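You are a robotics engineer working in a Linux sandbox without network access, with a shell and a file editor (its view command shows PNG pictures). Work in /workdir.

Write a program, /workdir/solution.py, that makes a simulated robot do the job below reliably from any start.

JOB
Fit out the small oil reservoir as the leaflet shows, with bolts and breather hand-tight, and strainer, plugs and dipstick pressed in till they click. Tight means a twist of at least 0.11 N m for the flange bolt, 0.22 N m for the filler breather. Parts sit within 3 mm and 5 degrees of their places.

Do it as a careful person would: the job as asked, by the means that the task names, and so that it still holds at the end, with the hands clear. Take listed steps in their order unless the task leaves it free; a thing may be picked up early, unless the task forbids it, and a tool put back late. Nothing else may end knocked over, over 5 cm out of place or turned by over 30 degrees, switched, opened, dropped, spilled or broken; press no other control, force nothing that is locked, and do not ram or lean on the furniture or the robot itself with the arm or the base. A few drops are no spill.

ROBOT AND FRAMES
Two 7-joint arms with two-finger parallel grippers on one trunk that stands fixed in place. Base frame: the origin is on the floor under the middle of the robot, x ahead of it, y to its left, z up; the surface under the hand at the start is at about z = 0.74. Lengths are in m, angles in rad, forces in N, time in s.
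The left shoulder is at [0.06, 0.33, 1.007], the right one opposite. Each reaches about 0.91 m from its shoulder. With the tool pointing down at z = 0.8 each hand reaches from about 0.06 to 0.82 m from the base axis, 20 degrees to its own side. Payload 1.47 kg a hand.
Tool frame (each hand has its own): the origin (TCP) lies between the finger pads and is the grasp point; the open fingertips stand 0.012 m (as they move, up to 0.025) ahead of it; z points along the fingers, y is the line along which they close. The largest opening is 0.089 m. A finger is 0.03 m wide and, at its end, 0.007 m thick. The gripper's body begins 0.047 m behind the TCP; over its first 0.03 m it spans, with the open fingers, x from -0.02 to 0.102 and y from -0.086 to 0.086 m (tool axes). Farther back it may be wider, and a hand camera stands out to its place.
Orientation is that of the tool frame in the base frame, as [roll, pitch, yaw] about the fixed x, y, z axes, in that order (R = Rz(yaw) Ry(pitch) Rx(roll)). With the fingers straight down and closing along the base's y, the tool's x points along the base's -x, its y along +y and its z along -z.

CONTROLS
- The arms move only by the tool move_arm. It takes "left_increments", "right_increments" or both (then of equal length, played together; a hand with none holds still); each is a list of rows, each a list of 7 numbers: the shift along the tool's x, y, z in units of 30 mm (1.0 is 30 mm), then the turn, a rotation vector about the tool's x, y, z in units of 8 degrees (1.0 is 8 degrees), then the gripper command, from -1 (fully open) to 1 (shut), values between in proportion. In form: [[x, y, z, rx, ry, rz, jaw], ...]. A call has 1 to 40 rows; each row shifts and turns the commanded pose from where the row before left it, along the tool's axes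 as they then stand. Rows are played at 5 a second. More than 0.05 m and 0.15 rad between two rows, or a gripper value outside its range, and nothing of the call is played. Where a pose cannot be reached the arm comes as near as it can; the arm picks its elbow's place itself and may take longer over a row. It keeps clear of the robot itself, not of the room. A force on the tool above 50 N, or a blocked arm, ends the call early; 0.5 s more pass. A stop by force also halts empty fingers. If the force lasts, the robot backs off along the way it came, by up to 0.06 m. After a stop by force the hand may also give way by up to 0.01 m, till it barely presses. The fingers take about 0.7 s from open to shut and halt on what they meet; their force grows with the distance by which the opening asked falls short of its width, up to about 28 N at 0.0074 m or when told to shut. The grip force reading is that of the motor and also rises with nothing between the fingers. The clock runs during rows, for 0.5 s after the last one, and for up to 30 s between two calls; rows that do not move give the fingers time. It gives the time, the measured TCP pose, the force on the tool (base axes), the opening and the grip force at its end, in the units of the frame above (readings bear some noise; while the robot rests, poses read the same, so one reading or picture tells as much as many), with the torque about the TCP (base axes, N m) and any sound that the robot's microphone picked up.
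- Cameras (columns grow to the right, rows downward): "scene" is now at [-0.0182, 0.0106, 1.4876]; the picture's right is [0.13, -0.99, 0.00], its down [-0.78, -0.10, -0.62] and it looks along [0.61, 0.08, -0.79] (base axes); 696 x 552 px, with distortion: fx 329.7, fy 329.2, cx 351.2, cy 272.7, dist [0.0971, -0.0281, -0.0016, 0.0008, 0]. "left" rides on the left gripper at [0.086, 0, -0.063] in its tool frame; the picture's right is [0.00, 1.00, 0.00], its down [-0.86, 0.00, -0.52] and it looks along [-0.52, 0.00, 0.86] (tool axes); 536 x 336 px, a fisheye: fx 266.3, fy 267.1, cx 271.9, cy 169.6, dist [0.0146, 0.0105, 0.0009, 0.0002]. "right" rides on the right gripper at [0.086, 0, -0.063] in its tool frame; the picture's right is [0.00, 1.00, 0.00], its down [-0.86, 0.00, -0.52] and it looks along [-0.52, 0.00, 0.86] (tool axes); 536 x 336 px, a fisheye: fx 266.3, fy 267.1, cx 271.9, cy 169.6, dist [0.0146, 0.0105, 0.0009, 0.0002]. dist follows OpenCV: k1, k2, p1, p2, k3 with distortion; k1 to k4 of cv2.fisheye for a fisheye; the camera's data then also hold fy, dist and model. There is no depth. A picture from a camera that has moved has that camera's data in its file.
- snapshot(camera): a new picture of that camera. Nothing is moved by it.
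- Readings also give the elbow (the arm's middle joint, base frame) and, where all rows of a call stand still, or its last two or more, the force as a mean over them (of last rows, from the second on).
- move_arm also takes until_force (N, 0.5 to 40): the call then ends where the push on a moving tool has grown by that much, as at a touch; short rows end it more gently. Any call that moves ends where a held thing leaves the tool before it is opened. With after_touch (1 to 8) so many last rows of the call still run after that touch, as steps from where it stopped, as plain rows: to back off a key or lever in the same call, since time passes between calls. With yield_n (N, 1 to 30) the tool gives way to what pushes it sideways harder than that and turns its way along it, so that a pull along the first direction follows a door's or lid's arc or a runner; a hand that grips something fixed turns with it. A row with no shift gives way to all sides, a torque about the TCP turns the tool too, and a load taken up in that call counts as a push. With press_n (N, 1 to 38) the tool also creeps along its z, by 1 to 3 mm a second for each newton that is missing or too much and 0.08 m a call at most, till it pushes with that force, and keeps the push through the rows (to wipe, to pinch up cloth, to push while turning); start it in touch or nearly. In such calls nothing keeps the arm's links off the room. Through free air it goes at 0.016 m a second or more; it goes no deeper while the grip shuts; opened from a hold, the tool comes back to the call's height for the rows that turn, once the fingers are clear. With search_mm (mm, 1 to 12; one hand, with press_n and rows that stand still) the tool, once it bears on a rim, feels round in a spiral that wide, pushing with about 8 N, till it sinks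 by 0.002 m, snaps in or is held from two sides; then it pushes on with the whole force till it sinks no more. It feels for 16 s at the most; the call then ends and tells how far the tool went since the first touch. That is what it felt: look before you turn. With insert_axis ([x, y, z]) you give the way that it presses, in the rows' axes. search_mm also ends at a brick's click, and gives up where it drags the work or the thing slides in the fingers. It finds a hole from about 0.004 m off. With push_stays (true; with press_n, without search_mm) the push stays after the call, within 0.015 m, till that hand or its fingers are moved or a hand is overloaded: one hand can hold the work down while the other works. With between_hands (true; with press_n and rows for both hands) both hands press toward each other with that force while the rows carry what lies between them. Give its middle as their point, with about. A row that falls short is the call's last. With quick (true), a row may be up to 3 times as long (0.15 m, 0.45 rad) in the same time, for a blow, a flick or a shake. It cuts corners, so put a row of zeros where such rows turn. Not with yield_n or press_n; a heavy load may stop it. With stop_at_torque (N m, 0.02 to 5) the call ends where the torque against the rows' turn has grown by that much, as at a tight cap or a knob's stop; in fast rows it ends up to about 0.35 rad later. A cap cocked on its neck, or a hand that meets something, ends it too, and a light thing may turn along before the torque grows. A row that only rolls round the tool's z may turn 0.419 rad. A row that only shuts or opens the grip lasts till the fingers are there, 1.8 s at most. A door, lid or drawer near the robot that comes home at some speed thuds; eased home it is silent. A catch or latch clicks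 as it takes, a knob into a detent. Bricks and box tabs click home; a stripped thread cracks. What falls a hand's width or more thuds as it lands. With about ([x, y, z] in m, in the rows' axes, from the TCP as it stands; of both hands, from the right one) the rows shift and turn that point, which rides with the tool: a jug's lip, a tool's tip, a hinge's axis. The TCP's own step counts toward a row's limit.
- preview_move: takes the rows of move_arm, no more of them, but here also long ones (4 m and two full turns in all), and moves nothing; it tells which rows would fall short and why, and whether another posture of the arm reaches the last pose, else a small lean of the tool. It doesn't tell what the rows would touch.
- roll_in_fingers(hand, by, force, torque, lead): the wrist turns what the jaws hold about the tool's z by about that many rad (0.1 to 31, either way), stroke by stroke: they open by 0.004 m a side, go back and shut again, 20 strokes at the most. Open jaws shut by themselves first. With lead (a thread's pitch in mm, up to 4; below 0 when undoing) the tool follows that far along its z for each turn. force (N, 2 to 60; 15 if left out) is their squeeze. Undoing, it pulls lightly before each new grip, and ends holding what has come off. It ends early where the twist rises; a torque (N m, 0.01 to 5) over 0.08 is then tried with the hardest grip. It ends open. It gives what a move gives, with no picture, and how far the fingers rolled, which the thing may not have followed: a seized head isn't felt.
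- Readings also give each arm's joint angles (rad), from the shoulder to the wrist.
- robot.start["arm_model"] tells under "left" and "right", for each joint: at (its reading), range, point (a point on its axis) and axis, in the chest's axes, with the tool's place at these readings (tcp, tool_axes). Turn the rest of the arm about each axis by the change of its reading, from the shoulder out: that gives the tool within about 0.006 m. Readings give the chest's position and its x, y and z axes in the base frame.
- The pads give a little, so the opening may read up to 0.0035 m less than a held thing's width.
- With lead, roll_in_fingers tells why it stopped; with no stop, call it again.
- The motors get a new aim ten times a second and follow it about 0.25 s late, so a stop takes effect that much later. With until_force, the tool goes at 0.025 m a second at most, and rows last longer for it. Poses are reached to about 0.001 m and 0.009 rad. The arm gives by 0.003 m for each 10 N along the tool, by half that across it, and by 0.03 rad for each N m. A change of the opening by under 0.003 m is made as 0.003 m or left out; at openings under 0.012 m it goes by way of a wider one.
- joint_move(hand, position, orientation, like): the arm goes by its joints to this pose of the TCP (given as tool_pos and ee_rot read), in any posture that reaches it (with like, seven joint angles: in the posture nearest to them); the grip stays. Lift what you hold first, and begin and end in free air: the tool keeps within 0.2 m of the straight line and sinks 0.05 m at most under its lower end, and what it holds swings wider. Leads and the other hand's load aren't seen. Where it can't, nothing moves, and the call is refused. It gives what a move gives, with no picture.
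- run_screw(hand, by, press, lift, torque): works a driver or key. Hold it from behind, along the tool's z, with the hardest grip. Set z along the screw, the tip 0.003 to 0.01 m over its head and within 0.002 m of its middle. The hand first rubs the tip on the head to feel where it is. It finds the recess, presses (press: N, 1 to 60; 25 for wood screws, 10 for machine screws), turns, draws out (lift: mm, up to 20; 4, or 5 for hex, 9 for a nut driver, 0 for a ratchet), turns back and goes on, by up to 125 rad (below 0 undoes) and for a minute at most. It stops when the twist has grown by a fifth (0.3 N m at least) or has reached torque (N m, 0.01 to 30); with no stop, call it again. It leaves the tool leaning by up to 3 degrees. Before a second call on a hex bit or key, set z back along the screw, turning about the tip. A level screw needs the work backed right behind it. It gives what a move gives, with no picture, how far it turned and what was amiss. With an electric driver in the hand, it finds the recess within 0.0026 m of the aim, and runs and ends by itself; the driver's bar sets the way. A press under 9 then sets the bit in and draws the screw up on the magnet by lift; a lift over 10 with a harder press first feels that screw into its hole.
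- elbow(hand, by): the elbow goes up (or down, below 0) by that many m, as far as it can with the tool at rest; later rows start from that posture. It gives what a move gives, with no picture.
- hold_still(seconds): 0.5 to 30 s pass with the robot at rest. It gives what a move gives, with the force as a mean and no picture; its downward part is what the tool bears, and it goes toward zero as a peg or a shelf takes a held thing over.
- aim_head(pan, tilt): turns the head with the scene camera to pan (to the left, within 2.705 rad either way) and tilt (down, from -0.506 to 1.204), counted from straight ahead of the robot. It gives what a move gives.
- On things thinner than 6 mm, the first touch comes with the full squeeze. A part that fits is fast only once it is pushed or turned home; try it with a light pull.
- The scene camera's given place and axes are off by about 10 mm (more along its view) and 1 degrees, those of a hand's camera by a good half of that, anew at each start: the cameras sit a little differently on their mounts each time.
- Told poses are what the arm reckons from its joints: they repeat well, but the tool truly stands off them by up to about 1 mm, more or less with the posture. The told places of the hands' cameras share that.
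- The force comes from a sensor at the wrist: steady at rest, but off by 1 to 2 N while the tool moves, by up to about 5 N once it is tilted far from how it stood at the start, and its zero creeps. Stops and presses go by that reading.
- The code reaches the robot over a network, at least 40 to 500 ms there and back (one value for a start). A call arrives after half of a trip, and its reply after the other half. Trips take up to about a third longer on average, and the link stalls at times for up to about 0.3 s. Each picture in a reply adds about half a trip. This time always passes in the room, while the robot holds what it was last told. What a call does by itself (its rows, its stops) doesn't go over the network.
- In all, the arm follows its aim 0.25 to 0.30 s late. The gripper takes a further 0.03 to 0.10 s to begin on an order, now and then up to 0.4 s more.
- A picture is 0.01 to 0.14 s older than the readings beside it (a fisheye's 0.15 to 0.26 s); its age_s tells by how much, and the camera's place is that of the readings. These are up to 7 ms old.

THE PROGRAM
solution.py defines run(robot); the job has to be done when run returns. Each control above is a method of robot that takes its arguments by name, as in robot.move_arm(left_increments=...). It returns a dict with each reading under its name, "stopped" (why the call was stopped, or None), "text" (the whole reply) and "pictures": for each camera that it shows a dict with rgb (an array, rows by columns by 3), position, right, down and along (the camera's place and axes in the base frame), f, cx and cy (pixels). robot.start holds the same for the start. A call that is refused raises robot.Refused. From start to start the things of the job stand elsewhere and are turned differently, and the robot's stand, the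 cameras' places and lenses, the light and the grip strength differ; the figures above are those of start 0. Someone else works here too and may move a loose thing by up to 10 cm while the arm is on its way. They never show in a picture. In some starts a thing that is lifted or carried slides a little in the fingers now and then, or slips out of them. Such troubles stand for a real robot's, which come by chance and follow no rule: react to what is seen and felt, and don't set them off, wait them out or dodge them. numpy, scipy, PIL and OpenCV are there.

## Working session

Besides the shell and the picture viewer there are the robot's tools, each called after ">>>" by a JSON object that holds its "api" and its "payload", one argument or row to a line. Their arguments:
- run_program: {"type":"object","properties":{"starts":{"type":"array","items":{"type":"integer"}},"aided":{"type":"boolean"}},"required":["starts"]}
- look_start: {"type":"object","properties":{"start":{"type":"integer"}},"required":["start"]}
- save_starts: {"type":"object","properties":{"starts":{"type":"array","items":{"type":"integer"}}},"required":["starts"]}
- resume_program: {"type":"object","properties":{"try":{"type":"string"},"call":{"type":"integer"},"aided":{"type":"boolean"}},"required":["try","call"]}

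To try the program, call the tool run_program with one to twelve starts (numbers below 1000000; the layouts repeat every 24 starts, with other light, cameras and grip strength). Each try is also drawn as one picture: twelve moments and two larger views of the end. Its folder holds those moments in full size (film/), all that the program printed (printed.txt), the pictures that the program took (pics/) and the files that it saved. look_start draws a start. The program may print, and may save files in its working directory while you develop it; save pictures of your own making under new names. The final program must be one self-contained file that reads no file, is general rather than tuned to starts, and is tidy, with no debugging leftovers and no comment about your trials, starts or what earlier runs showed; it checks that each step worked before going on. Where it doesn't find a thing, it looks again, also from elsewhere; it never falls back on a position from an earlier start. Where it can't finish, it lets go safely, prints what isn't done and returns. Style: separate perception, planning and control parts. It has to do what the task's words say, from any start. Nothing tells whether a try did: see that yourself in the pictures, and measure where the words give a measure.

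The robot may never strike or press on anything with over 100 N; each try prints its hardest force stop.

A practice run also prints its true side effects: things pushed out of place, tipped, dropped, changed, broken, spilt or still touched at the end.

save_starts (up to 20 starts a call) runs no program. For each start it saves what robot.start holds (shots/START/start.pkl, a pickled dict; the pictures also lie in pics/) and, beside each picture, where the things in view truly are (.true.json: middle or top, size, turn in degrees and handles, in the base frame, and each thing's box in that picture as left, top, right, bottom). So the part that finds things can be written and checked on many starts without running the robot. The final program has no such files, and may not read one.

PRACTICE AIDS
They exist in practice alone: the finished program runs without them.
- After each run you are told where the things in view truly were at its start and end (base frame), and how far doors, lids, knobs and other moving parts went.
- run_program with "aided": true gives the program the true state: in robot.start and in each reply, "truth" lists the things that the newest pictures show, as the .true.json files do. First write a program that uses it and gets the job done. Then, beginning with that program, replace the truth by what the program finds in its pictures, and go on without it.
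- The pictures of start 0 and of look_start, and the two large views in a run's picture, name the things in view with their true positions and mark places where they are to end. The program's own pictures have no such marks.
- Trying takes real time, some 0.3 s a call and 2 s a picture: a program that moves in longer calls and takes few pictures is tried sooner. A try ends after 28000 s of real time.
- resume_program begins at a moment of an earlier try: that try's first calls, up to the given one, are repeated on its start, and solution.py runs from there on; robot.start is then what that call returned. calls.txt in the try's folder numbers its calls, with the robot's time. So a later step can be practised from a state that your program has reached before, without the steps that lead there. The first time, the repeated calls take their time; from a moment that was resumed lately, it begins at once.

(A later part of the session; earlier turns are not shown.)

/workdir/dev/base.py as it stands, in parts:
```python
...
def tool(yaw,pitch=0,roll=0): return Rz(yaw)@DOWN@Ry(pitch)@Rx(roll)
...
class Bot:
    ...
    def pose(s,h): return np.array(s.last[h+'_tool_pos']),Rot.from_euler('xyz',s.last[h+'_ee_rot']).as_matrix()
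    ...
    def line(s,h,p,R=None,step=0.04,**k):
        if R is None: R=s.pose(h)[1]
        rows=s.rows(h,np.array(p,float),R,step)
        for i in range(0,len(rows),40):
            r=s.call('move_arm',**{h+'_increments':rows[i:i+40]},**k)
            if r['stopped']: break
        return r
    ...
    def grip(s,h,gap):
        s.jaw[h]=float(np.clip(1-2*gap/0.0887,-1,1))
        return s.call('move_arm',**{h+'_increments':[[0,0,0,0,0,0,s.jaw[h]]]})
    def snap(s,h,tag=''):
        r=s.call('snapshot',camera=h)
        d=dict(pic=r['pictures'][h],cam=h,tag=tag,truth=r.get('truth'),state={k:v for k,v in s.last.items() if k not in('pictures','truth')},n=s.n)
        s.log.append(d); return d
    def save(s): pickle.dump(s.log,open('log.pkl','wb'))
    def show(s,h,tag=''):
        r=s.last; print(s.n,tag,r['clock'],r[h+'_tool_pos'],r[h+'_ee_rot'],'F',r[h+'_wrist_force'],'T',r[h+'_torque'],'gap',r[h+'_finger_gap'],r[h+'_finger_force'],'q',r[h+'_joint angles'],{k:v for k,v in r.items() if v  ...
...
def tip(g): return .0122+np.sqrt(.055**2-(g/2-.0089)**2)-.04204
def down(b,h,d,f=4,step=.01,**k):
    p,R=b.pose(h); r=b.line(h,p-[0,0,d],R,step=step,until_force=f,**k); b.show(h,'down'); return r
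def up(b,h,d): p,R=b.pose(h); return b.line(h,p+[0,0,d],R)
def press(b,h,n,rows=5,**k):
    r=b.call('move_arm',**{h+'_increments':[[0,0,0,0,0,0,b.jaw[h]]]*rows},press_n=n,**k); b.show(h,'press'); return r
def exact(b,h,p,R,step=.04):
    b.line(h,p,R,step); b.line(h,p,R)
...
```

View /workdir/tmp/a.png

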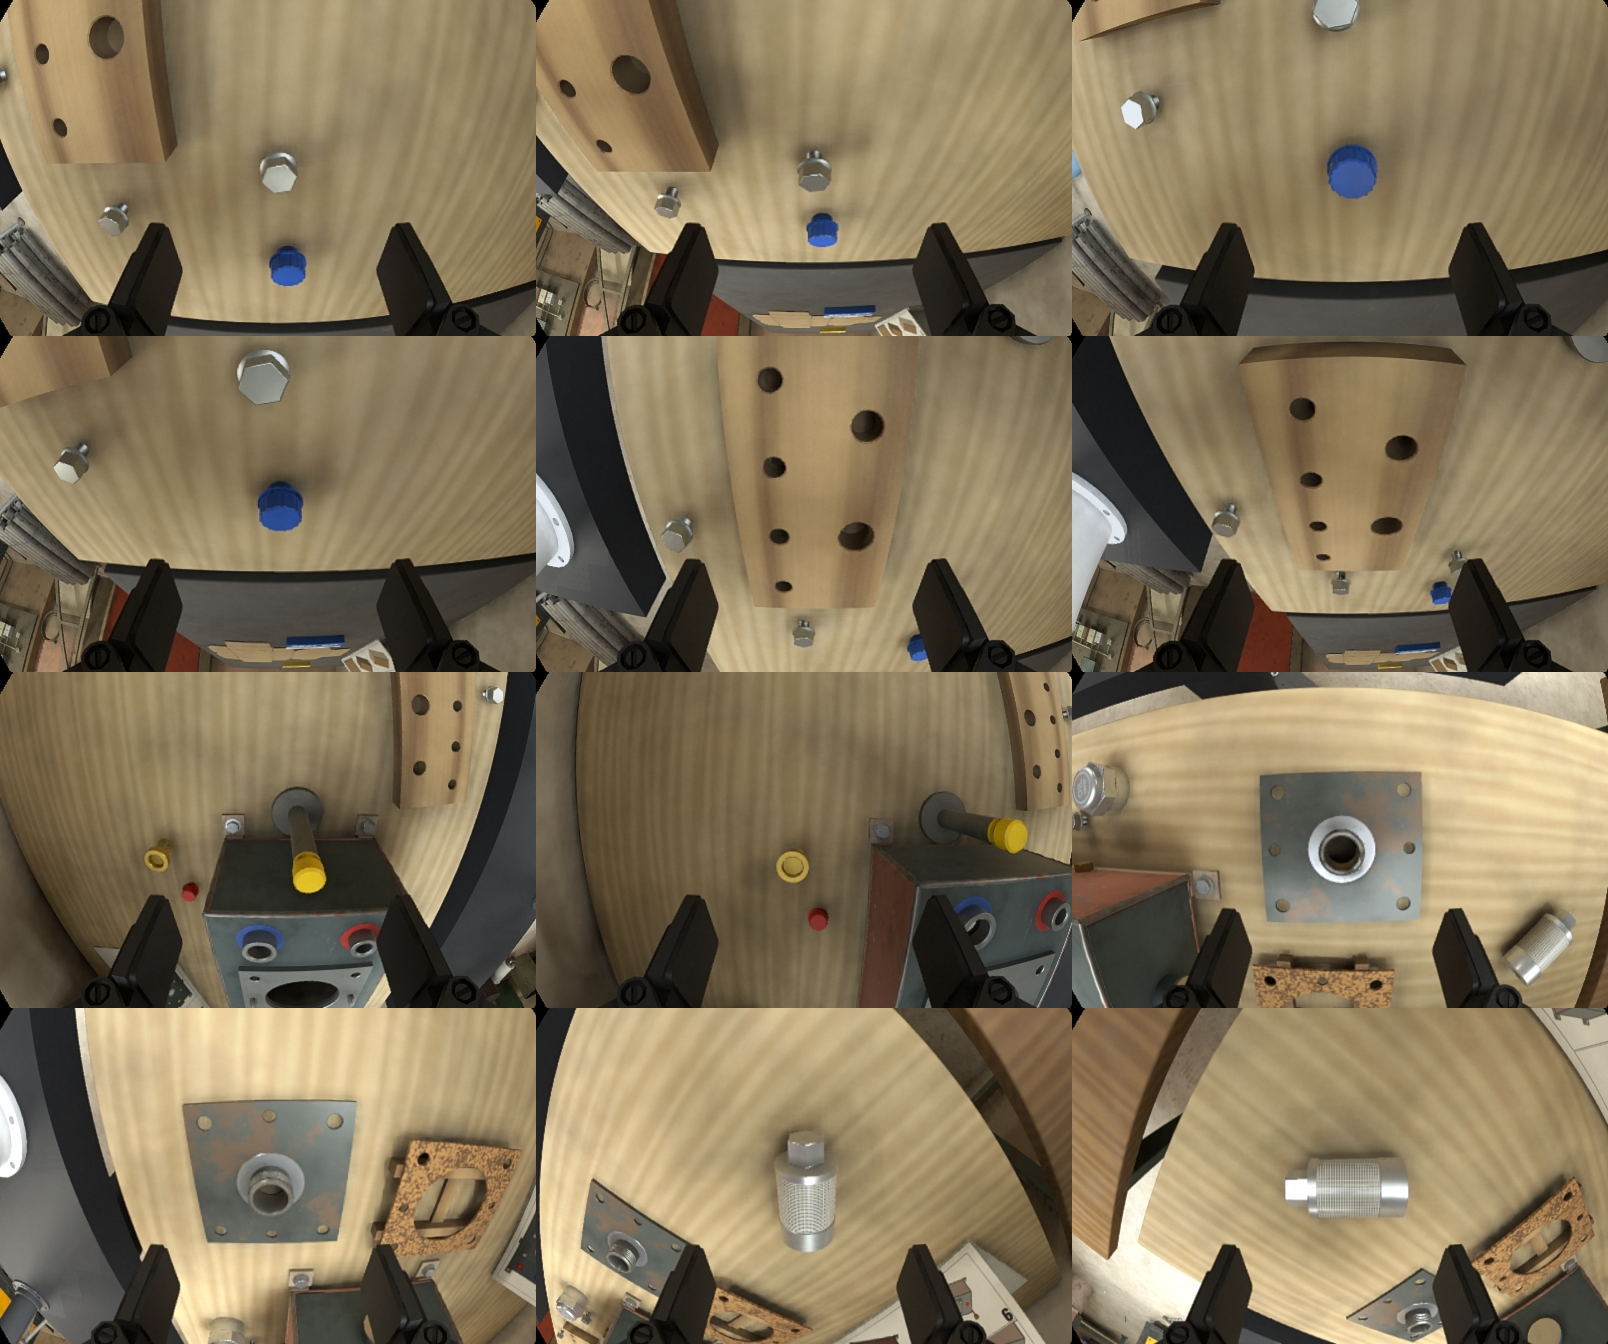

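```bash
cd /workdir; sed -n '220,228p' runs/010_start2/calls.txt | cut -c1-200
cat > dev/e5.py <<'E'
def truth(b,name,src=None): return [t for t in (src or pickle.load(open('/workdir/tmp/truth2.pkl','rb'))) if t['name']==name]
TK=np.array([.4700,-.0095,0])
def run(robot):
    b=Bot(robot); h='right'; b.n=223; b.jaw[h]=1
    def T(name,tag=''):
        t=b.snap(h,tag)['truth']; print('     ',tag,[(x['centre'],x['yaw'],x['tilt'],x['foot_top_z']) for x in t if name in x['name'] and np.hypot(*(np.array(x['centre'])-b.pose(h)[0])[:2])<.06 and 'stand' not in x['name'] and 'holder' not in x['name']])
    R=tool(np.radians(-90)); name='red'
    b.grip(h,.035); T(name,'let go'); up(b,h,.03); b.grip(h,0)
    p=TK+[-.0438,-.1038,.9075+.0246]; exact(b,h,p+[0,0,.004],R); down(b,h,.012,3,.004)
    for n in (15,22,28,33,38):
        r=press(b,h,n,6); T(name,'pressed %d'%n)
        if r.get('heard'): break
    up(b,h,.06); T(name,'done')
    def pick(xy,z,w,yaw,name,lift=.96):
        R=tool(np.radians(yaw)); p=np.array([*xy,z+tip(w)]); b.jaw[h]=1-2*(w+.02)/.0887
        b.line(h,[*xy,1.0],R); b.line(h,p+[0,0,.05],R); T(name,'pre'); exact(b,h,p,R,.02); b.grip(h,0); b.show(h,'grip '+name); b.line(h,[*xy,lift],R); b.show(h,'lifted'); T(name,'held')
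    pick((.476,-.173),.850,.024,-90,'dipstick',1.085)
    p=TK+[0,.1038,.8865+.098+tip(.024)]; b.line(h,[p[0],p[1],1.085],R); exact(b,h,p+[0,0,.004],R); T('dipstick','over'); down(b,h,.11,3,.004); T('dipstick','down'); print('call',b.n)
    for n in (15,22,28,33,38):
        r=press(b,h,n,6,yield_n=2); T('dipstick','pressed %d'%n)
        if r.get('heard'): break
    b.grip(h,.044); up(b,h,.06); T('dipstick','done')
    b.line(h,[.4,-.2,1.05]); b.save()
E
cat dev/base.py dev/e5.py > solution.py
```

```text
220 566.5 s move_arm
221 568.3 s move_arm
222 568.6 s snapshot
223 570.1 s move_arm
224 570.3 s snapshot
225 573.1 s move_arm
226 575.1 s move_arm
227 576.3 s move_arm
228 576.5 s snapshot
```

>>> {"api": "resume_program", "payload": {
  "try": "runs/010_start2",
  "call": 223,
  "aided": true
}}

```text
start 2: the program ran to its end; ended at 492 s after 47 calls; force stops 3, the hardest at 68 N; side effects: none; picture: runs/011_start2/film.png
truly, at the start (base frame, m): cork gasket middle [0.528, 0.241, 0.755], turned -91.0 degrees; cover plate middle [0.36, 0.259, 0.753], turned -179.0 degrees; filler screen middle [0.639, -0.129, 0.758], turned -71.0 degrees; suction strainer middle [0.454, 0.46, 0.761], turned 131.0 degrees; flange bolt middle [0.457, -0.404, 0.752], turned -48.0 degrees; flange bolt middle [0.257, -0.332, 0.752], turned -23.0 degrees; flange bolt middle [0.341, -0.445, 0.752], turned -93.0 degrees; flange bolt middle [0.33, -0.034, 0.752], turned 80.0 degrees; filler breather middle [0.3, 0.021, 0.763], turned -172.0 degrees; blue port plug middle [0.464, -0.487, 0.752], turned -169.0 degrees; dipstick middle [0.476, -0.173, 0.808], turned -91.0 degrees; gasket rest middle [0.528, 0.241, 0.747], turned -91.0 degrees; dipstick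 stand middle [0.476, -0.173, 0.79], turned -91.0 degrees; bolt holder middle [0.35, -0.305, 0.751], turned -90.0 degrees; leaflet middle [0.756, 0.315, 0.873], turned -82.0 degrees
truly, at the end (base frame, m): cork gasket middle [0.47, -0.01, 0.877], turned -90.0 degrees; cover plate middle [0.47, -0.009, 0.892], turned -90.0 degrees; filler screen middle [0.639, -0.129, 0.758], turned -71.0 degrees; suction strainer middle [0.47, -0.01, 0.832], turned -72.0 degrees; flange bolt middle [0.521, 0.037, 0.882], turned -29.0 degrees; flange bolt middle [0.257, -0.332, 0.752], turned -23.0 degrees; flange bolt middle [0.419, 0.037, 0.882], turned 37.0 degrees; flange bolt middle [0.33, -0.034, 0.752], turned 80.0 degrees; filler breather middle [0.3, 0.021, 0.763], turned -172.0 degrees; red port plug middle [0.614, -0.064, 0.752], turned -77.0 degrees; blue port plug middle [0.464, -0.487, 0.752], turned -169.0 degrees; dipstick middle [0.476, -0.173, 0.808], turned -91.0 degrees; dipstick stand middle [0.476, -0.173, 0.79], turned -91.0 degrees; bolt holder middle [0.35, -0.305, 0.751], turned -90.0 degrees; gasket rest middle [0.528, 0.241, 0.747], turned -91.0 degrees
 1, 7 at its end (1 is at the shoulder); short by 0.02 m and 0.122 rad)', 'stops so far': '3, the hardest at 68 N'}
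      held []
      over []
255 down 480.9 [0.1699, 0.0042, 0.8327] [3.016, -0.061, -0.948] F [-0.1, 0.0, 0.1] T [0.0, -0.01, -0.01] gap 0.0 22.5 q [3.053, -2.019, -1.185, 2.374, -1.484, 2.208, -3.068] {'right hand out of reach, approached as far as the arm can': 'row 6 (row 6: joint 1, 2, 7 at its end (1 is at the shoulder); short by 0.005 m and 0.017 rad)', 'stops so far': '3, the hardest at 68 N'}
      down []
call 256
257 press 482.3 [0.1679, 0.003, 0.824] [3.011, -0.068, -0.956] F [-0.1, 0.0, 0.6] T [0.0, -0.01, 0.0] gap 0.0 23.0 q [3.04, -2.026, -1.213, 2.381, -1.499, 2.199, -3.061] {'right hand out of reach, approached as far as the arm can': 'row 2 (row 2: joint 1, 2, 7 at its end (1 is at the shoulder); short by 0.0 m and 0.0 rad)', 'stops so far': '3, the hardest at 68 N'}
      pressed 15 []
259 press 483.5 [0.167, 0.0023, 0.82] [3.013, -0.068, -0.956] F [0.2, 0.5, 0.2] T [-0.08, 0.03, -0.01] gap 0.0 22.5 q [3.033, -2.03, -1.225, 2.389, -1.508, 2.196, -3.063] {'right hand out of reach, approached as far as the arm can': 'row 1 (row 1: joint 1, 2, 7 at its end (1 is at the shoulder); short by 0.0 m and 0.0 rad)', 'stops so far': '3, the hardest at 68 N'}
      pressed 22 []
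261 press 484.8 [0.1642, 0.0025, 0.8163] [3.011, -0.07, -0.955] F [0.2, 0.4, 0.6] T [-0.05, 0.02, -0.01] gap 0.0 23.2 q [3.03, -2.033, -1.239, 2.395, -1.517, 2.189, -3.06] {'right hand out of reach, approached as far as the arm can': 'row 1 (row 1: joint 1, 2, 7 at its end (1 is at the shoulder); short by 0.0 m and 0.0 rad)', 'stops so far': '3, the hardest at 68 N'}
      pressed 28 []
263 press 486.0 [0.163, 0.0014, 0.8133] [3.01, -0.068, -0.955] F [0.2, 0.8, -0.1] T [-0.12, 0.03, 0.0] gap 0.0 22.7 q [3.023, -2.037, -1.248, 2.402, -1.524, 2.185, -3.061] {'right hand out of reach, approached as far as the arm can': 'row 1 (row 1: joint 2, 7 at its end (1 is at the shoulder); short by 0.0 m and 0.0 rad)', 'stops so far': '3, the hardest at 68 N'}
      pressed 33 []
265 press 487.2 [0.1612, 0.0012, 0.8092] [3.01, -0.068, -0.956] F [0.5, 0.1, 0.4] T [-0.01, 0.08, -0.02] gap 0.0 22.7 q [3.011, -2.021, -1.271, 2.409, -1.524, 2.159, -3.061] {'right hand out of reach, approached as far as the arm can': 'row 1 (row 1: joint 2, 7 at its end (1 is at the shoulder); short by 0.0 m and 0.0 rad)', 'stops so far': '3, the hardest at 68 N'}
      pressed 38 []
      done []
```

```bash
cd /workdir; cut -c1-260 runs/011_start2/printed.txt | head -30; wc -l runs/011_start2/calls.txt; sed -n '100,125p' runs/011_start2/calls.txt; echo; sed -n '100,125p' runs/010_start2/calls.txt
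```

```text
      let go []
230 down 460.9 [0.1737, 0.018, 0.8073] [3.012, -0.063, -1.005] F [0.7, 0.0, 0.3] T [0.0, 0.11, -0.02] gap 0.0 22.6 q [3.037, -2.023, -1.264, 2.347, -1.555, 2.152, -3.058] {'stops so far': '3, the hardest at 68 N'}
231 press 462.0 [0.1718, 0.018, 0.8064] [3.014, -0.063, -1.005] F [0.3, 0.2, 0.2] T [-0.03, 0.05, 0.0] gap 0.0 22.2 q [3.037, -2.023, -1.267, 2.351, -1.557, 2.15, -3.054] {'right hand out of reach, approached as far as the arm can': 'row 1 (row 1: joint 1, 2, 
      pressed 15 []
233 press 463.2 [0.1707, 0.0172, 0.8015] [3.013, -0.063, -1.007] F [0.3, 0.1, 0.1] T [-0.02, 0.04, -0.01] gap 0.0 22.2 q [3.028, -2.028, -1.283, 2.358, -1.569, 2.143, -3.056] {'right hand out of reach, approached as far as the arm can': 'row 1 (row 1: joint 1,
      pressed 22 []
235 press 464.4 [0.1685, 0.0172, 0.7974] [3.013, -0.063, -1.007] F [0.4, 0.3, 0.6] T [-0.04, 0.05, -0.01] gap 0.0 22.0 q [3.023, -2.032, -1.297, 2.365, -1.578, 2.136, -3.054] {'right hand out of reach, approached as far as the arm can': 'row 1 (row 1: joint 2,
      pressed 28 []
237 press 465.7 [0.1675, 0.0157, 0.7927] [3.014, -0.063, -1.007] F [0.1, 0.3, 0.2] T [-0.04, 0.01, 0.0] gap 0.0 22.8 q [3.012, -2.035, -1.312, 2.374, -1.587, 2.131, -3.056] {'right hand out of reach, approached as far as the arm can': 'row 1 (row 1: joint 2, 7
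      pressed 33 []
239 press 466.9 [0.1651, 0.0149, 0.7883] [3.016, -0.059, -1.002] F [0.1, 0.0, 0.1] T [0.0, 0.01, -0.01] gap 0.0 22.8 q [2.997, -2.023, -1.335, 2.386, -1.592, 2.105, -3.06] {'right hand out of reach, approached as far as the arm can': 'row 1 (row 1: joint 2, 7 
      pressed 38 []
      done []
      pre []
248 grip dipstick 474.6 [0.1715, 0.0066, 0.8512] [3.016, -0.061, -0.948] F [0.1, 0.0, 0.5] T [0.0, 0.03, -0.01] gap 0.0 23.3 q [3.056, -1.922, -1.166, 2.346, -1.405, 2.157, -3.061] {'stops so far': '3, the hardest at 68 N'}
249 lifted 475.5 [0.1713, 0.0057, 0.8512] [3.016, -0.061, -0.948] F [0.1, 0.2, 0.1] T [-0.03, 0.03, -0.01] gap 0.0 23.0 q [3.06, -1.937, -1.159, 2.349, -1.412, 2.171, -3.058] {'right hand out of reach, approached as far as the arm can': 'row 1 (row 1: joint 1,
      held []
      over []
255 down 480.9 [0.1699, 0.0042, 0.8327] [3.016, -0.061, -0.948] F [-0.1, 0.0, 0.1] T [0.0, -0.01, -0.01] gap 0.0 22.5 q [3.053, -2.019, -1.185, 2.374, -1.484, 2.208, -3.068] {'right hand out of reach, approached as far as the arm can': 'row 6 (row 6: joint 1, 
      down []
call 256
257 press 482.3 [0.1679, 0.003, 0.824] [3.011, -0.068, -0.956] F [-0.1, 0.0, 0.6] T [0.0, -0.01, 0.0] gap 0.0 23.0 q [3.04, -2.026, -1.213, 2.381, -1.499, 2.199, -3.061] {'right hand out of reach, approached as far as the arm can': 'row 2 (row 2: joint 1, 2, 7
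      pressed 15 []
259 press 483.5 [0.167, 0.0023, 0.82] [3.013, -0.068, -0.956] F [0.2, 0.5, 0.2] T [-0.08, 0.03, -0.01] gap 0.0 22.5 q [3.033, -2.03, -1.225, 2.389, -1.508, 2.196, -3.063] {'right hand out of reach, approached as far as the arm can': 'row 1 (row 1: joint 1, 2, 
      pressed 22 []
261 press 484.8 [0.1642, 0.0025, 0.8163] [3.011, -0.07, -0.955] F [0.2, 0.4, 0.6] T [-0.05, 0.02, -0.01] gap 0.0 23.2 q [3.03, -2.033, -1.239, 2.395, -1.517, 2.189, -3.06] {'right hand out of reach, approached as far as the arm can': 'row 1 (row 1: joint 1, 2,
      pressed 28 []
263 press 486.0 [0.163, 0.0014, 0.8133] [3.01, -0.068, -0.955] F [0.2, 0.8, -0.1] T [-0.12, 0.03, 0.0] gap 0.0 22.7 q [3.023, -2.037, -1.248, 2.402, -1.524, 2.185, -3.061] {'right hand out of reach, approached as far as the arm can': 'row 1 (row 1: joint 2, 7 
      pressed 33 []
265 press 487.2 [0.1612, 0.0012, 0.8092] [3.01, -0.068, -0.956] F [0.5, 0.1, 0.4] T [-0.01, 0.08, -0.02] gap 0.0 22.7 q [3.011, -2.021, -1.271, 2.409, -1.524, 2.159, -3.061] {'right hand out of reach, approached as far as the arm can': 'row 1 (row 1: joint 2, 
270 runs/011_start2/calls.txt
100 202.3 s move_arm
101 202.5 s snapshot
102 203.9 s move_arm
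103 204.8 s move_arm
104 206.2 s move_arm
105 208.0 s move_arm
106 208.2 s snapshot
107 211.8 s move_arm
108 212.7 s move_arm
109 213.7 s move_arm
110 213.9 s snapshot
111 215.5 s move_arm
112 215.7 s snapshot
113 277.8 s roll_in_fingers
114 301.2 s roll_in_fingers
115 302.4 s move_arm
116 303.6 s move_arm
117 303.8 s snapshot
118 306.6 s move_arm
119 307.6 s move_arm
120 307.8 s snapshot
121 308.9 s move_arm
122 309.8 s move_arm
123 311.1 s move_arm
124 312.1 s move_arm
125 312.3 s snapshot

100 202.3 s move_arm
101 202.5 s snapshot
102 203.9 s move_arm
103 204.8 s move_arm
104 206.2 s move_arm
105 208.0 s move_arm
106 208.2 s snapshot
107 212.4 s move_arm
108 214.2 s move_arm
109 215.1 s move_arm
110 215.3 s snapshot
111 216.8 s move_arm
112 217.0 s snapshot
113 279.1 s roll_in_fingers
114 310.5 s roll_in_fingers
115 311.6 s move_arm
116 312.7 s move_arm
117 312.9 s snapshot
118 315.9 s move_arm
119 317.7 s move_arm
120 317.9 s snapshot
121 319.4 s move_arm
122 320.3 s move_arm
123 321.6 s move_arm
124 323.4 s move_arm
125 323.6 s snapshot
```

```bash
cd /workdir; cat > dev/e5.py <<'E'
TK=np.array([.4700,-.0095,0])
def run(robot):
    b=Bot(robot); h='right'
    print([(t['name'],t['centre']) for t in robot.start['truth'] if 'plug' in t['name']])
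    def T(name,tag=''):
        t=b.snap(h,tag)['truth']; print('     ',tag,[(x['centre'],x['yaw'],x['tilt'],x['foot_top_z']) for x in t if name in x['name'] and np.hypot(*(np.array(x['centre'])-b.pose(h)[0])[:2])<.06 and 'stand' not in x['name'] and 'holder' not in x['name']])
    def pick(xy,z,w,yaw,name,lift=.96):
        R=tool(np.radians(yaw)); p=np.array([*xy,z+tip(w)]); b.jaw[h]=1-2*(w+.02)/.0887
        b.line(h,[*xy,1.0],R); exact(b,h,p,R,.02); b.grip(h,0); b.show(h,'grip '+name); b.line(h,[*xy,lift],R)
    R=tool(np.radians(-90))
    for xy,w,name,port in [((.614,-.064),.02,'red',(-.0438,-.1038)),((.464,-.487),.025,'blue',(.0438,-.1038))]:
        pick(xy,.7535,w,-180,name,1.0)
        p=TK+[*port,.8833+.0135+tip(w)]; b.line(h,[p[0],p[1],1.0],R); exact(b,h,p+[0,0,.004],R); down(b,h,.02,3,.004); T(name,'down')
        if name=='red':
            b.grip(h,.035); T(name,'let go'); up(b,h,.03); b.grip(h,0)
            p=TK+[*port,.9075+.0246]; exact(b,h,p+[0,0,.004],R); down(b,h,.012,3,.004)
        for n in (15,22,28,33,38):
            r=press(b,h,n,8,**({} if name=='red' else {'yield_n':2}))
            if r.get('heard'): break
        if name!='red': b.grip(h,.04)
        up(b,h,.06); T(name,'done')
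    pick((.476,-.173),.850,.024,-90,'dipstick',1.05)
    p=TK+[0,.1038,.8865+.098+tip(.024)]; b.line(h,[p[0],p[1],1.05],R); exact(b,h,p+[0,0,.004],R); T('dipstick','over'); down(b,h,.11,3,.004); T('dipstick','down'); print('call',b.n)
    for n in (15,22,28,33,38):
        r=press(b,h,n,8)
        if r.get('heard'): break
    b.grip(h,.044); up(b,h,.06); T('dipstick','done')
    b.line(h,[.4,-.2,1.05]); b.save()
E
cat dev/base.py dev/e5.py > solution.py
```

```text
(no output)
```

>>> {"api": "run_program", "payload": {
  "starts": [2,26,50,74],
  "aided": true
}}

```text
start 2: the program ran to its end; ended at 97 s after 56 calls; force stops 0; side effects: none; picture: runs/012_start2/film.png
truly, at the start (base frame, m): cork gasket middle [0.528, 0.241, 0.755], turned -91.0 degrees; cover plate middle [0.36, 0.259, 0.753], turned -179.0 degrees; filler screen middle [0.639, -0.129, 0.758], turned -71.0 degrees; suction strainer middle [0.454, 0.46, 0.761], turned 131.0 degrees; flange bolt middle [0.457, -0.404, 0.752], turned -48.0 degrees; flange bolt middle [0.257, -0.332, 0.752], turned -23.0 degrees; flange bolt middle [0.341, -0.445, 0.752], turned -93.0 degrees; flange bolt middle [0.33, -0.034, 0.752], turned 80.0 degrees; filler breather middle [0.3, 0.021, 0.763], turned -172.0 degrees; blue port plug middle [0.464, -0.487, 0.752], turned -169.0 degrees; dipstick middle [0.476, -0.173, 0.808], turned -91.0 degrees; gasket rest middle [0.528, 0.241, 0.747], turned -91.0 degrees; dipstick stand middle [0.476, -0.173, 0.79], turned -91.0 degrees; bolt holder middle [0.35, -0.305, 0.751], turned -90.0 degrees; leaflet middle [0.756, 0.315, 0.873], turned -82.0 degrees
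truly, at the end (base frame, m): cork gasket middle [0.528, 0.241, 0.755], turned -91.0 degrees; cover plate middle [0.36, 0.259, 0.753], turned -179.0 degrees; filler screen middle [0.639, -0.129, 0.758], turned -71.0 degrees; suction strainer middle [0.454, 0.46, 0.761], turned 131.0 degrees; flange bolt middle [0.457, -0.404, 0.752], turned -48.0 degrees; flange bolt middle [0.257, -0.332, 0.752], turned -23.0 degrees; flange bolt middle [0.341, -0.445, 0.752], turned -93.0 degrees; flange bolt middle [0.33, -0.034, 0.752], turned 80.0 degrees; filler breather middle [0.3, 0.021, 0.763], turned -172.0 degrees; red port plug middle [0.427, -0.114, 0.891], turned 12.0 degrees; blue port plug middle [0.514, -0.114, 0.886], turned -79.0 degrees; dipstick middle [0.47, 0.094, 0.854], turned -91.0 degrees; dipstick stand middle [0.475, -0.173, 0.79], turned -91.0 degrees; bolt holder middle [0.35, -0.305, 0.751], turned -90.0 degrees; gasket rest middle [0.528, 0.241, 0.747], turned -91.0 degrees; leaflet middle [0.756, 0.315, 0.873], turned -82.0 degrees
5, -6.4, 28.7] T [-0.2, 0.29, 0.01] gap 0.0 22.9 q [0.7, -0.096, -0.166, 2.267, -0.019, 0.96, -1.019] {}
21 press 36.6 [0.4301, -0.1128, 0.9279] [3.133, -0.005, 1.564] F [-7.9, -7.3, 32.5] T [-0.26, 0.34, 0.0] gap 0.0 23.1 q [0.7, -0.094, -0.166, 2.265, -0.019, 0.96, -1.019] {}
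22 press 39.0 [0.4303, -0.1127, 0.9277] [3.133, -0.005, 1.564] F [-9.9, -8.8, 37.6] T [-0.3, 0.42, 0.01] gap 0.0 22.8 q [0.7, -0.094, -0.166, 2.265, -0.019, 0.958, -1.019] {}
      done [([0.427, -0.114, 0.891], 12.0, 9, [0.877, 0.905])]
28 grip blue 49.3 [0.4642, -0.4872, 0.779] [-3.142, -0.005, -0.004] F [0.4, -0.4, -0.3] T [0.05, 0.06, 0.0] gap 0.0245 27.7 q [0.143, 0.255, -0.497, 2.382, 0.239, 0.543, -0.545] {}
  call 33 move_arm stopped: stopped in row 4 (right hand): the force on the tool changed by as much as was asked
33 down 58.2 [0.5141, -0.1144, 0.9204] [3.141, 0.003, 1.569] F [0.8, 0.2, -0.7] T [0.0, 0.03, 0.01] gap 0.0245 27.6 q [0.562, 0.157, -0.122, 1.99, 0.019, 0.997, -1.14] {}
      down [([0.514, -0.114, 0.894], -79.0, 0, [0.882, 0.906])]
35 press 60.8 [0.5137, -0.1145, 0.9171] [3.134, -0.004, 1.567] F [-1.5, -2.0, 15.1] T [0.06, 0.07, 0.01] gap 0.0245 28.2 q [0.559, 0.155, -0.12, 2.004, 0.023, 0.977, -1.141] {}
36 press 63.2 [0.5138, -0.1147, 0.9123] [3.133, -0.005, 1.567] F [-1.4, -1.2, 21.7] T [0.0, 0.1, 0.01] gap 0.0245 28.2 q [0.557, 0.161, -0.119, 2.012, 0.024, 0.96, -1.143] {'heard': 'snap'}
      done [([0.514, -0.114, 0.886], -79.0, 0, [0.874, 0.898])]
43 grip dipstick 72.1 [0.4756, -0.1732, 0.8748] [3.136, -0.002, 1.578] F [0.6, -0.2, 0.3] T [0.04, 0.08, 0.0] gap 0.0239 27.6 q [0.496, 0.037, -0.134, 2.285, 0.007, 0.813, -1.223] {}
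      over [([0.47, 0.093, 0.946], -91.0, 0, [0.89, 1.002])]
  call 49 move_arm stopped: stopped in row 25 (right hand): the force on the tool changed by as much as was asked
49 down 85.7 [0.4704, 0.0944, 0.9221] [3.141, 0.005, 1.569] F [0.1, -0.1, 0.6] T [0.02, 0.01, 0.0] gap 0.0239 27.6 q [0.759, 0.445, 0.056, 1.578, -0.03, 1.124, -0.749] {}
      down [([0.47, 0.094, 0.855], -91.0, 0, [0.799, 0.912])]
call 50
51 press 88.4 [0.4703, 0.0943, 0.9218] [3.138, 0.0, 1.569] F [-4.4, -5.3, 15.2] T [-0.16, 0.22, 0.0] gap 0.0239 27.5 q [0.757, 0.442, 0.056, 1.587, -0.03, 1.114, -0.749] {}
52 press 90.7 [0.4702, 0.0943, 0.9208] [3.138, -0.002, 1.571] F [-7.3, -8.4, 22.8] T [-0.21, 0.32, 0.03] gap 0.0239 28.3 q [0.756, 0.44, 0.058, 1.592, -0.03, 1.108, -0.75] {'heard': 'snap'}
      done [([0.47, 0.094, 0.854], -91.0, 0, [0.798, 0.91])]

start 26: the program ran to its end; ended at 98 s after 56 calls; force stops 0; side effects: none; picture: runs/012_start26/film.png
truly, at the start (base frame, m): cork gasket middle [0.528, 0.241, 0.755], turned -91.0 degrees; cover plate middle [0.36, 0.259, 0.753], turned -179.0 degrees; suction strainer middle [0.454, 0.46, 0.761], turned 131.0 degrees; flange bolt middle [0.457, -0.404, 0.752], turned -48.0 degrees; flange bolt middle [0.257, -0.332, 0.752], turned -23.0 degrees; flange bolt middle [0.341, -0.445, 0.752], turned -93.0 degrees; flange bolt middle [0.33, -0.034, 0.752], turned 80.0 degrees; filler breather middle [0.3, 0.021, 0.763], turned -172.0 degrees; blue port plug middle [0.464, -0.487, 0.752], turned -169.0 degrees; dipstick middle [0.476, -0.173, 0.808], turned -91.0 degrees; dipstick stand middle [0.476, -0.173, 0.79], turned -91.0 degrees; bolt holder middle [0.35, -0.305, 0.751], turned -90.0 degrees; gasket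 rest middle [0.528, 0.241, 0.747], turned -91.0 degrees
truly, at the end (base frame, m): cork gasket middle [0.528, 0.241, 0.755], turned -91.0 degrees; cover plate middle [0.36, 0.259, 0.753], turned -179.0 degrees; filler screen middle [0.639, -0.129, 0.758], turned -71.0 degrees; suction strainer middle [0.454, 0.46, 0.761], turned 131.0 degrees; flange bolt middle [0.457, -0.404, 0.752], turned -48.0 degrees; flange bolt middle [0.257, -0.332, 0.752], turned -23.0 degrees; flange bolt middle [0.341, -0.445, 0.752], turned -93.0 degrees; flange bolt middle [0.33, -0.034, 0.752], turned 80.0 degrees; filler breather middle [0.3, 0.021, 0.763], turned -172.0 degrees; blue port plug middle [0.514, -0.114, 0.887], turned -80.0 degrees; dipstick middle [0.47, 0.094, 0.854], turned -91.0 degrees; dipstick stand middle [0.476, -0.173, 0.79], turned -91.0 degrees; bolt holder middle [0.35, -0.305, 0.751], turned -90.0 degrees; gasket rest middle [0.528, 0.241, 0.747], turned -91.0 degrees
 [3.134, 0.0, 1.565] F [-4.2, -4.4, 27.5] T [-0.03, 0.17, 0.01] gap 0.0 22.5 q [2.424, -1.663, -1.124, 2.173, -1.393, 1.99, -0.093] {}
21 press 34.4 [0.4264, -0.1134, 0.9084] [3.133, 0.0, 1.565] F [-5.1, -5.2, 33.2] T [-0.09, 0.22, 0.02] gap 0.0 22.5 q [2.424, -1.662, -1.124, 2.175, -1.393, 1.988, -0.093] {}
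22 press 36.8 [0.4263, -0.1134, 0.9084] [3.133, 0.0, 1.565] F [-5.7, -5.9, 37.0] T [-0.14, 0.23, 0.03] gap 0.0 22.4 q [2.423, -1.66, -1.126, 2.175, -1.393, 1.984, -0.093] {}
      done []
28 grip blue 47.0 [0.4632, -0.4874, 0.7789] [-3.14, -0.005, 0.002] F [0.0, -0.1, -0.2] T [0.02, 0.0, 0.01] gap 0.0244 27.8 q [1.407, -1.714, -1.468, 2.264, -1.616, 1.737, 0.515] {}
  call 33 move_arm stopped: stopped in row 3 (right hand): the force on the tool changed by as much as was asked
33 down 57.5 [0.5141, -0.114, 0.9213] [-3.136, -0.004, 1.564] F [0.4, -0.3, 0.0] T [0.02, 0.01, 0.01] gap 0.0244 28.0 q [2.456, -1.412, -1.267, 1.873, -1.316, 1.808, -0.321] {}
      down [([0.514, -0.113, 0.895], -80.0, 4, [0.881, 0.908])]
35 press 60.3 [0.5142, -0.1139, 0.9177] [-3.14, -0.002, 1.564] F [0.3, -0.3, 14.2] T [-0.01, 0.05, 0.01] gap 0.0244 27.7 q [2.45, -1.414, -1.274, 1.881, -1.321, 1.798, -0.319] {}
36 press 62.6 [0.5142, -0.1145, 0.913] [3.142, -0.009, 1.562] F [-2.0, -2.6, 21.2] T [0.05, 0.08, 0.02] gap 0.0244 28.1 q [2.442, -1.419, -1.281, 1.892, -1.326, 1.785, -0.319] {'heard': 'snap'}
      done [([0.514, -0.114, 0.887], -80.0, 2, [0.874, 0.899])]
43 grip dipstick 72.0 [0.4759, -0.1734, 0.8752] [-3.14, -0.005, 1.571] F [0.1, 0.0, -0.1] T [-0.01, 0.02, 0.02] gap 0.024 28.1 q [2.201, -1.52, -1.288, 2.155, -1.367, 1.772, -0.328] {}
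      over [([0.471, 0.094, 0.946], -91.0, 1, [0.89, 1.003])]
  call 49 move_arm stopped: stopped in row 25 (right hand): the force on the tool changed by as much as was asked
49 down 86.3 [0.4701, 0.0943, 0.9228] [3.14, 0.002, 1.569] F [0.1, -0.7, 0.5] T [0.0, 0.0, 0.01] gap 0.024 27.9 q [1.421, 0.572, -0.798, 1.569, 0.429, 1.183, -1.031] {}
      down [([0.47, 0.094, 0.855], -91.0, 1, [0.799, 0.912])]
call 50
51 press 89.1 [0.4702, 0.0943, 0.9224] [-3.141, 0.002, 1.569] F [-5.9, -6.4, 15.2] T [-0.18, 0.23, 0.01] gap 0.024 28.0 q [1.415, 0.574, -0.792, 1.566, 0.431, 1.185, -1.031] {}
52 press 91.5 [0.4703, 0.0937, 0.9212] [-3.14, -0.004, 1.571] F [-8.5, -8.6, 21.4] T [-0.18, 0.31, 0.02] gap 0.024 28.1 q [1.412, 0.571, -0.789, 1.573, 0.433, 1.178, -1.037] {'heard': 'snap'}
      done [([0.47, 0.094, 0.854], -91.0, 0, [0.798, 0.91])]

start 50: the program ran to its end; ended at 92 s after 59 calls; force stops 0; side effects: none; picture: runs/012_start50/film.png
truly, at the start (base frame, m): cork gasket middle [0.528, 0.241, 0.755], turned -91.0 degrees; cover plate middle [0.36, 0.259, 0.753], turned -179.0 degrees; filler screen middle [0.639, -0.129, 0.758], turned -71.0 degrees; suction strainer middle [0.454, 0.46, 0.761], turned 131.0 degrees; flange bolt middle [0.457, -0.404, 0.752], turned -48.0 degrees; flange bolt middle [0.257, -0.332, 0.752], turned -23.0 degrees; flange bolt middle [0.341, -0.445, 0.752], turned -93.0 degrees; flange bolt middle [0.33, -0.034, 0.752], turned 80.0 degrees; filler breather middle [0.3, 0.021, 0.763], turned -172.0 degrees; blue port plug middle [0.464, -0.487, 0.752], turned -169.0 degrees; dipstick middle [0.476, -0.173, 0.808], turned -91.0 degrees; dipstick stand middle [0.476, -0.173, 0.79], turned -91.0 degrees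; gasket rest middle [0.528, 0.241, 0.747], turned -91.0 degrees; bolt holder middle [0.35, -0.305, 0.751], turned -90.0 degrees; leaflet middle [0.756, 0.315, 0.873], turned -82.0 degrees
truly, at the end (base frame, m): cork gasket middle [0.528, 0.241, 0.755], turned -91.0 degrees; cover plate middle [0.36, 0.259, 0.753], turned -179.0 degrees; filler screen middle [0.639, -0.129, 0.758], turned -71.0 degrees; suction strainer middle [0.454, 0.46, 0.761], turned 131.0 degrees; flange bolt middle [0.457, -0.404, 0.752], turned -48.0 degrees; flange bolt middle [0.257, -0.332, 0.752], turned -23.0 degrees; flange bolt middle [0.341, -0.445, 0.752], turned -93.0 degrees; flange bolt middle [0.33, -0.034, 0.752], turned 80.0 degrees; filler breather middle [0.3, 0.021, 0.763], turned -172.0 degrees; red port plug middle [0.427, -0.114, 0.89], turned 13.0 degrees; blue port plug middle [0.514, -0.114, 0.886], turned -79.0 degrees; dipstick middle [0.47, 0.094, 0.854], turned -92.0 degrees; dipstick stand middle [0.476, -0.173, 0.79], turned -91.0 degrees; bolt holder middle [0.35, -0.305, 0.751], turned -90.0 degrees; gasket rest middle [0.528, 0.241, 0.747], turned -91.0 degrees; leaflet middle [0.756, 0.315, 0.873], turned -82.0 degrees
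m stopped: stopped in row 3 (right hand): the force on the tool changed by as much as was asked
33 down 55.4 [0.5136, -0.114, 0.9241] [-3.141, 0.003, 1.571] F [-0.5, -0.2, 0.1] T [-0.03, 0.06, 0.0] gap 0.0244 27.9 q [0.548, 0.152, -0.108, 1.984, 0.014, 1.009, -1.136] {}
      down [([0.514, -0.114, 0.895], -79.0, 0, [0.883, 0.907])]
35 press 57.8 [0.5135, -0.1141, 0.9205] [3.137, -0.002, 1.571] F [-0.6, -0.9, 14.2] T [-0.06, 0.03, 0.01] gap 0.0244 27.9 q [0.546, 0.152, -0.106, 1.998, 0.017, 0.988, -1.14] {}
36 press 60.1 [0.513, -0.1144, 0.9197] [3.128, -0.005, 1.571] F [-0.9, -0.8, 20.4] T [-0.07, -0.02, 0.02] gap 0.0244 28.2 q [0.545, 0.145, -0.105, 2.011, 0.017, 0.972, -1.14] {}
37 press 62.3 [0.5129, -0.1143, 0.919] [3.124, -0.009, 1.571] F [-1.9, -0.6, 27.4] T [-0.11, 0.05, 0.01] gap 0.0244 28.4 q [0.543, 0.141, -0.105, 2.018, 0.017, 0.963, -1.14] {}
38 press 64.6 [0.513, -0.1143, 0.9146] [3.12, -0.011, 1.571] F [-2.3, -0.3, 33.1] T [-0.13, 0.11, -0.02] gap 0.0244 28.0 q [0.543, 0.147, -0.103, 2.028, 0.019, 0.946, -1.141] {'heard': 'snap'}
      done [([0.514, -0.114, 0.886], -79.0, 0, [0.874, 0.898])]
45 grip dipstick 73.5 [0.4758, -0.1732, 0.8749] [-3.138, 0.0, 1.574] F [-0.2, 0.3, 0.1] T [-0.05, -0.01, 0.01] gap 0.0239 28.2 q [0.482, 0.044, -0.122, 2.274, 0.01, 0.829, -1.222] {}
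      over [([0.471, 0.094, 0.946], -91.0, 0, [0.89, 1.002])]
  call 51 move_arm stopped: stopped in row 3 (right hand): the force on the tool changed by as much as was asked (hand on the other arm)
51 down 80.3 [0.4712, 0.0948, 1.0112] [-3.138, -0.007, 1.571] F [1.4, -0.7, -0.1] T [0.09, 0.17, 0.02] gap 0.0239 27.7 q [0.742, 0.405, 0.075, 1.384, -0.023, 1.351, -0.756] {}
      down [([0.471, 0.095, 0.944], -91.0, 0, [0.888, 1.001])]
call 52
53 press 82.8 [0.4714, 0.0948, 0.9642] [-3.141, -0.004, 1.573] F [-0.1, 0.3, -0.1] T [-0.04, -0.02, 0.01] gap 0.0239 27.7 q [0.738, 0.415, 0.079, 1.501, -0.031, 1.223, -0.75] {}
54 press 84.4 [0.4707, 0.0946, 0.953] [-3.14, -0.004, 1.571] F [0.0, 0.2, 0.1] T [-0.04, -0.01, 0.0] gap 0.0239 27.6 q [0.489, 0.447, 0.394, 1.524, -0.175, 1.206, -0.661] {'right hand out of reach, approached as far as the arm can': "row 2 (row 2: the arm would meet the robot's body; short by 0.0 m and 0.0 rad)"}
55 press 86.8 [0.47, 0.0943, 0.9191] [-3.141, -0.004, 1.573] F [-7.2, -7.2, 17.1] T [-0.22, 0.27, -0.01] gap 0.0239 27.9 q [0.405, 0.49, 0.496, 1.585, -0.246, 1.127, -0.616] {'heard': 'snap'}
      done [([0.47, 0.094, 0.854], -92.0, 0, [0.798, 0.91])]

start 74: the program ran to its end; ended at 113 s after 57 calls; force stops 0; side effects: none; picture: runs/012_start74/film.png
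truly, at the start (base frame, m): cork gasket middle [0.528, 0.241, 0.755], turned -91.0 degrees; cover plate middle [0.36, 0.259, 0.753], turned -179.0 degrees; filler screen middle [0.639, -0.129, 0.758], turned -71.0 degrees; suction strainer middle [0.454, 0.46, 0.761], turned 131.0 degrees; flange bolt middle [0.457, -0.404, 0.752], turned -48.0 degrees; flange bolt middle [0.257, -0.332, 0.752], turned -23.0 degrees; flange bolt middle [0.341, -0.445, 0.752], turned -93.0 degrees; flange bolt middle [0.33, -0.035, 0.752], turned 80.0 degrees; filler breather middle [0.3, 0.02, 0.763], turned -172.0 degrees; blue port plug middle [0.464, -0.487, 0.752], turned -169.0 degrees; dipstick middle [0.476, -0.173, 0.808], turned -91.0 degrees; gasket rest middle [0.528, 0.241, 0.747], turned -91.0 degrees; dipstick stand middle [0.476, -0.173, 0.79], turned -91.0 degrees; bolt holder middle [0.35, -0.305, 0.751], turned -90.0 degrees; leaflet middle [0.756, 0.315, 0.873], turned -82.0 degrees
truly, at the end (base frame, m): cork gasket middle [0.528, 0.241, 0.755], turned -91.0 degrees; cover plate middle [0.36, 0.259, 0.753], turned -179.0 degrees; filler screen middle [0.639, -0.129, 0.758], turned -71.0 degrees; suction strainer middle [0.454, 0.46, 0.761], turned 131.0 degrees; flange bolt middle [0.457, -0.404, 0.752], turned -48.0 degrees; flange bolt middle [0.257, -0.332, 0.752], turned -23.0 degrees; flange bolt middle [0.341, -0.445, 0.752], turned -93.0 degrees; flange bolt middle [0.33, -0.035, 0.752], turned 80.0 degrees; filler breather middle [0.3, 0.02, 0.763], turned -172.0 degrees; red port plug middle [0.427, -0.114, 0.891], turned 12.0 degrees; blue port plug middle [0.514, -0.114, 0.886], turned -79.0 degrees; dipstick middle [0.47, 0.094, 0.854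], turned -91.0 degrees; dipstick stand middle [0.476, -0.173, 0.79], turned -91.0 degrees; bolt holder middle [0.35, -0.305, 0.751], turned -90.0 degrees; gasket rest middle [0.528, 0.241, 0.747], turned -91.0 degrees; leaflet middle [0.756, 0.315, 0.873], turned -82.0 degrees
 0.19, 0.02] gap 0.0 22.7 q [0.789, -0.096, -0.251, 2.267, -0.033, 0.96, -1.016] {}
22 press 44.4 [0.4296, -0.1131, 0.9271] [3.131, -0.002, 1.573] F [-9.6, -9.7, 38.5] T [-0.5, 0.26, 0.02] gap 0.0 22.2 q [0.789, -0.096, -0.251, 2.267, -0.033, 0.96, -1.016] {}
      done [([0.427, -0.114, 0.891], 12.0, 8, [0.877, 0.904])]
28 grip blue 56.1 [0.4642, -0.4871, 0.7782] [-3.138, -0.005, -0.005] F [-0.2, 0.2, -0.2] T [-0.05, -0.03, 0.0] gap 0.0243 28.4 q [0.202, 0.269, -0.555, 2.379, 0.281, 0.548, -0.572] {}
  call 33 move_arm stopped: stopped in row 4 (right hand): the force on the tool changed by as much as was asked
33 down 66.1 [0.5142, -0.1137, 0.9208] [-3.14, 0.002, 1.571] F [0.0, 0.4, -0.3] T [-0.08, -0.02, 0.0] gap 0.0243 27.6 q [0.717, 0.164, -0.286, 1.986, 0.052, 1.002, -1.166] {}
      down [([0.514, -0.114, 0.895], -79.0, 3, [0.882, 0.907])]
35 press 69.4 [0.5142, -0.1136, 0.9177] [3.141, 0.005, 1.571] F [-2.9, -1.1, 14.7] T [-0.13, 0.08, 0.01] gap 0.0243 28.5 q [0.717, 0.168, -0.284, 1.99, 0.051, 0.991, -1.162] {}
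36 press 71.9 [0.5138, -0.1137, 0.9167] [3.131, 0.0, 1.569] F [-0.5, -0.5, 20.8] T [-0.1, 0.02, 0.0] gap 0.0243 28.0 q [0.717, 0.161, -0.283, 2.007, 0.049, 0.972, -1.161] {}
37 press 74.5 [0.5142, -0.1148, 0.9116] [3.133, -0.005, 1.571] F [-1.3, 0.1, 26.1] T [-0.09, 0.03, 0.01] gap 0.0243 27.4 q [0.71, 0.166, -0.281, 2.014, 0.058, 0.958, -1.169] {'heard': 'snap'}
      done [([0.514, -0.114, 0.886], -79.0, 0, [0.874, 0.898])]
44 grip dipstick 85.0 [0.476, -0.1732, 0.8749] [-3.142, 0.003, 1.572] F [-0.2, 0.4, -0.1] T [-0.05, -0.03, 0.01] gap 0.0239 27.7 q [0.646, 0.044, -0.286, 2.276, 0.014, 0.824, -1.22] {}
      over [([0.47, 0.095, 0.947], -91.0, 0, [0.89, 1.003])]
  call 50 move_arm stopped: stopped in row 26 (right hand): the force on the tool changed by as much as was asked
50 down 100.1 [0.4706, 0.0939, 0.9223] [-3.135, 0.0, 1.564] F [-0.2, 0.2, 0.2] T [-0.04, -0.04, 0.02] gap 0.0239 28.0 q [0.866, 0.445, -0.082, 1.578, 0.045, 1.126, -0.792] {}
      down [([0.47, 0.094, 0.855], -91.0, 0, [0.799, 0.912])]
call 51
52 press 103.3 [0.4705, 0.0939, 0.922] [-3.138, -0.002, 1.564] F [-3.8, -4.4, 14.3] T [-0.2, 0.07, 0.01] gap 0.0239 27.7 q [0.866, 0.443, -0.082, 1.583, 0.044, 1.119, -0.791] {}
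53 press 105.9 [0.4706, 0.0939, 0.921] [-3.14, -0.005, 1.564] F [-6.3, -7.3, 21.6] T [-0.21, 0.14, 0.0] gap 0.0239 27.1 q [0.864, 0.442, -0.08, 1.588, 0.045, 1.11, -0.791] {'heard': 'snap'}
      done [([0.47, 0.094, 0.854], -91.0, 0, [0.798, 0.91])]
```

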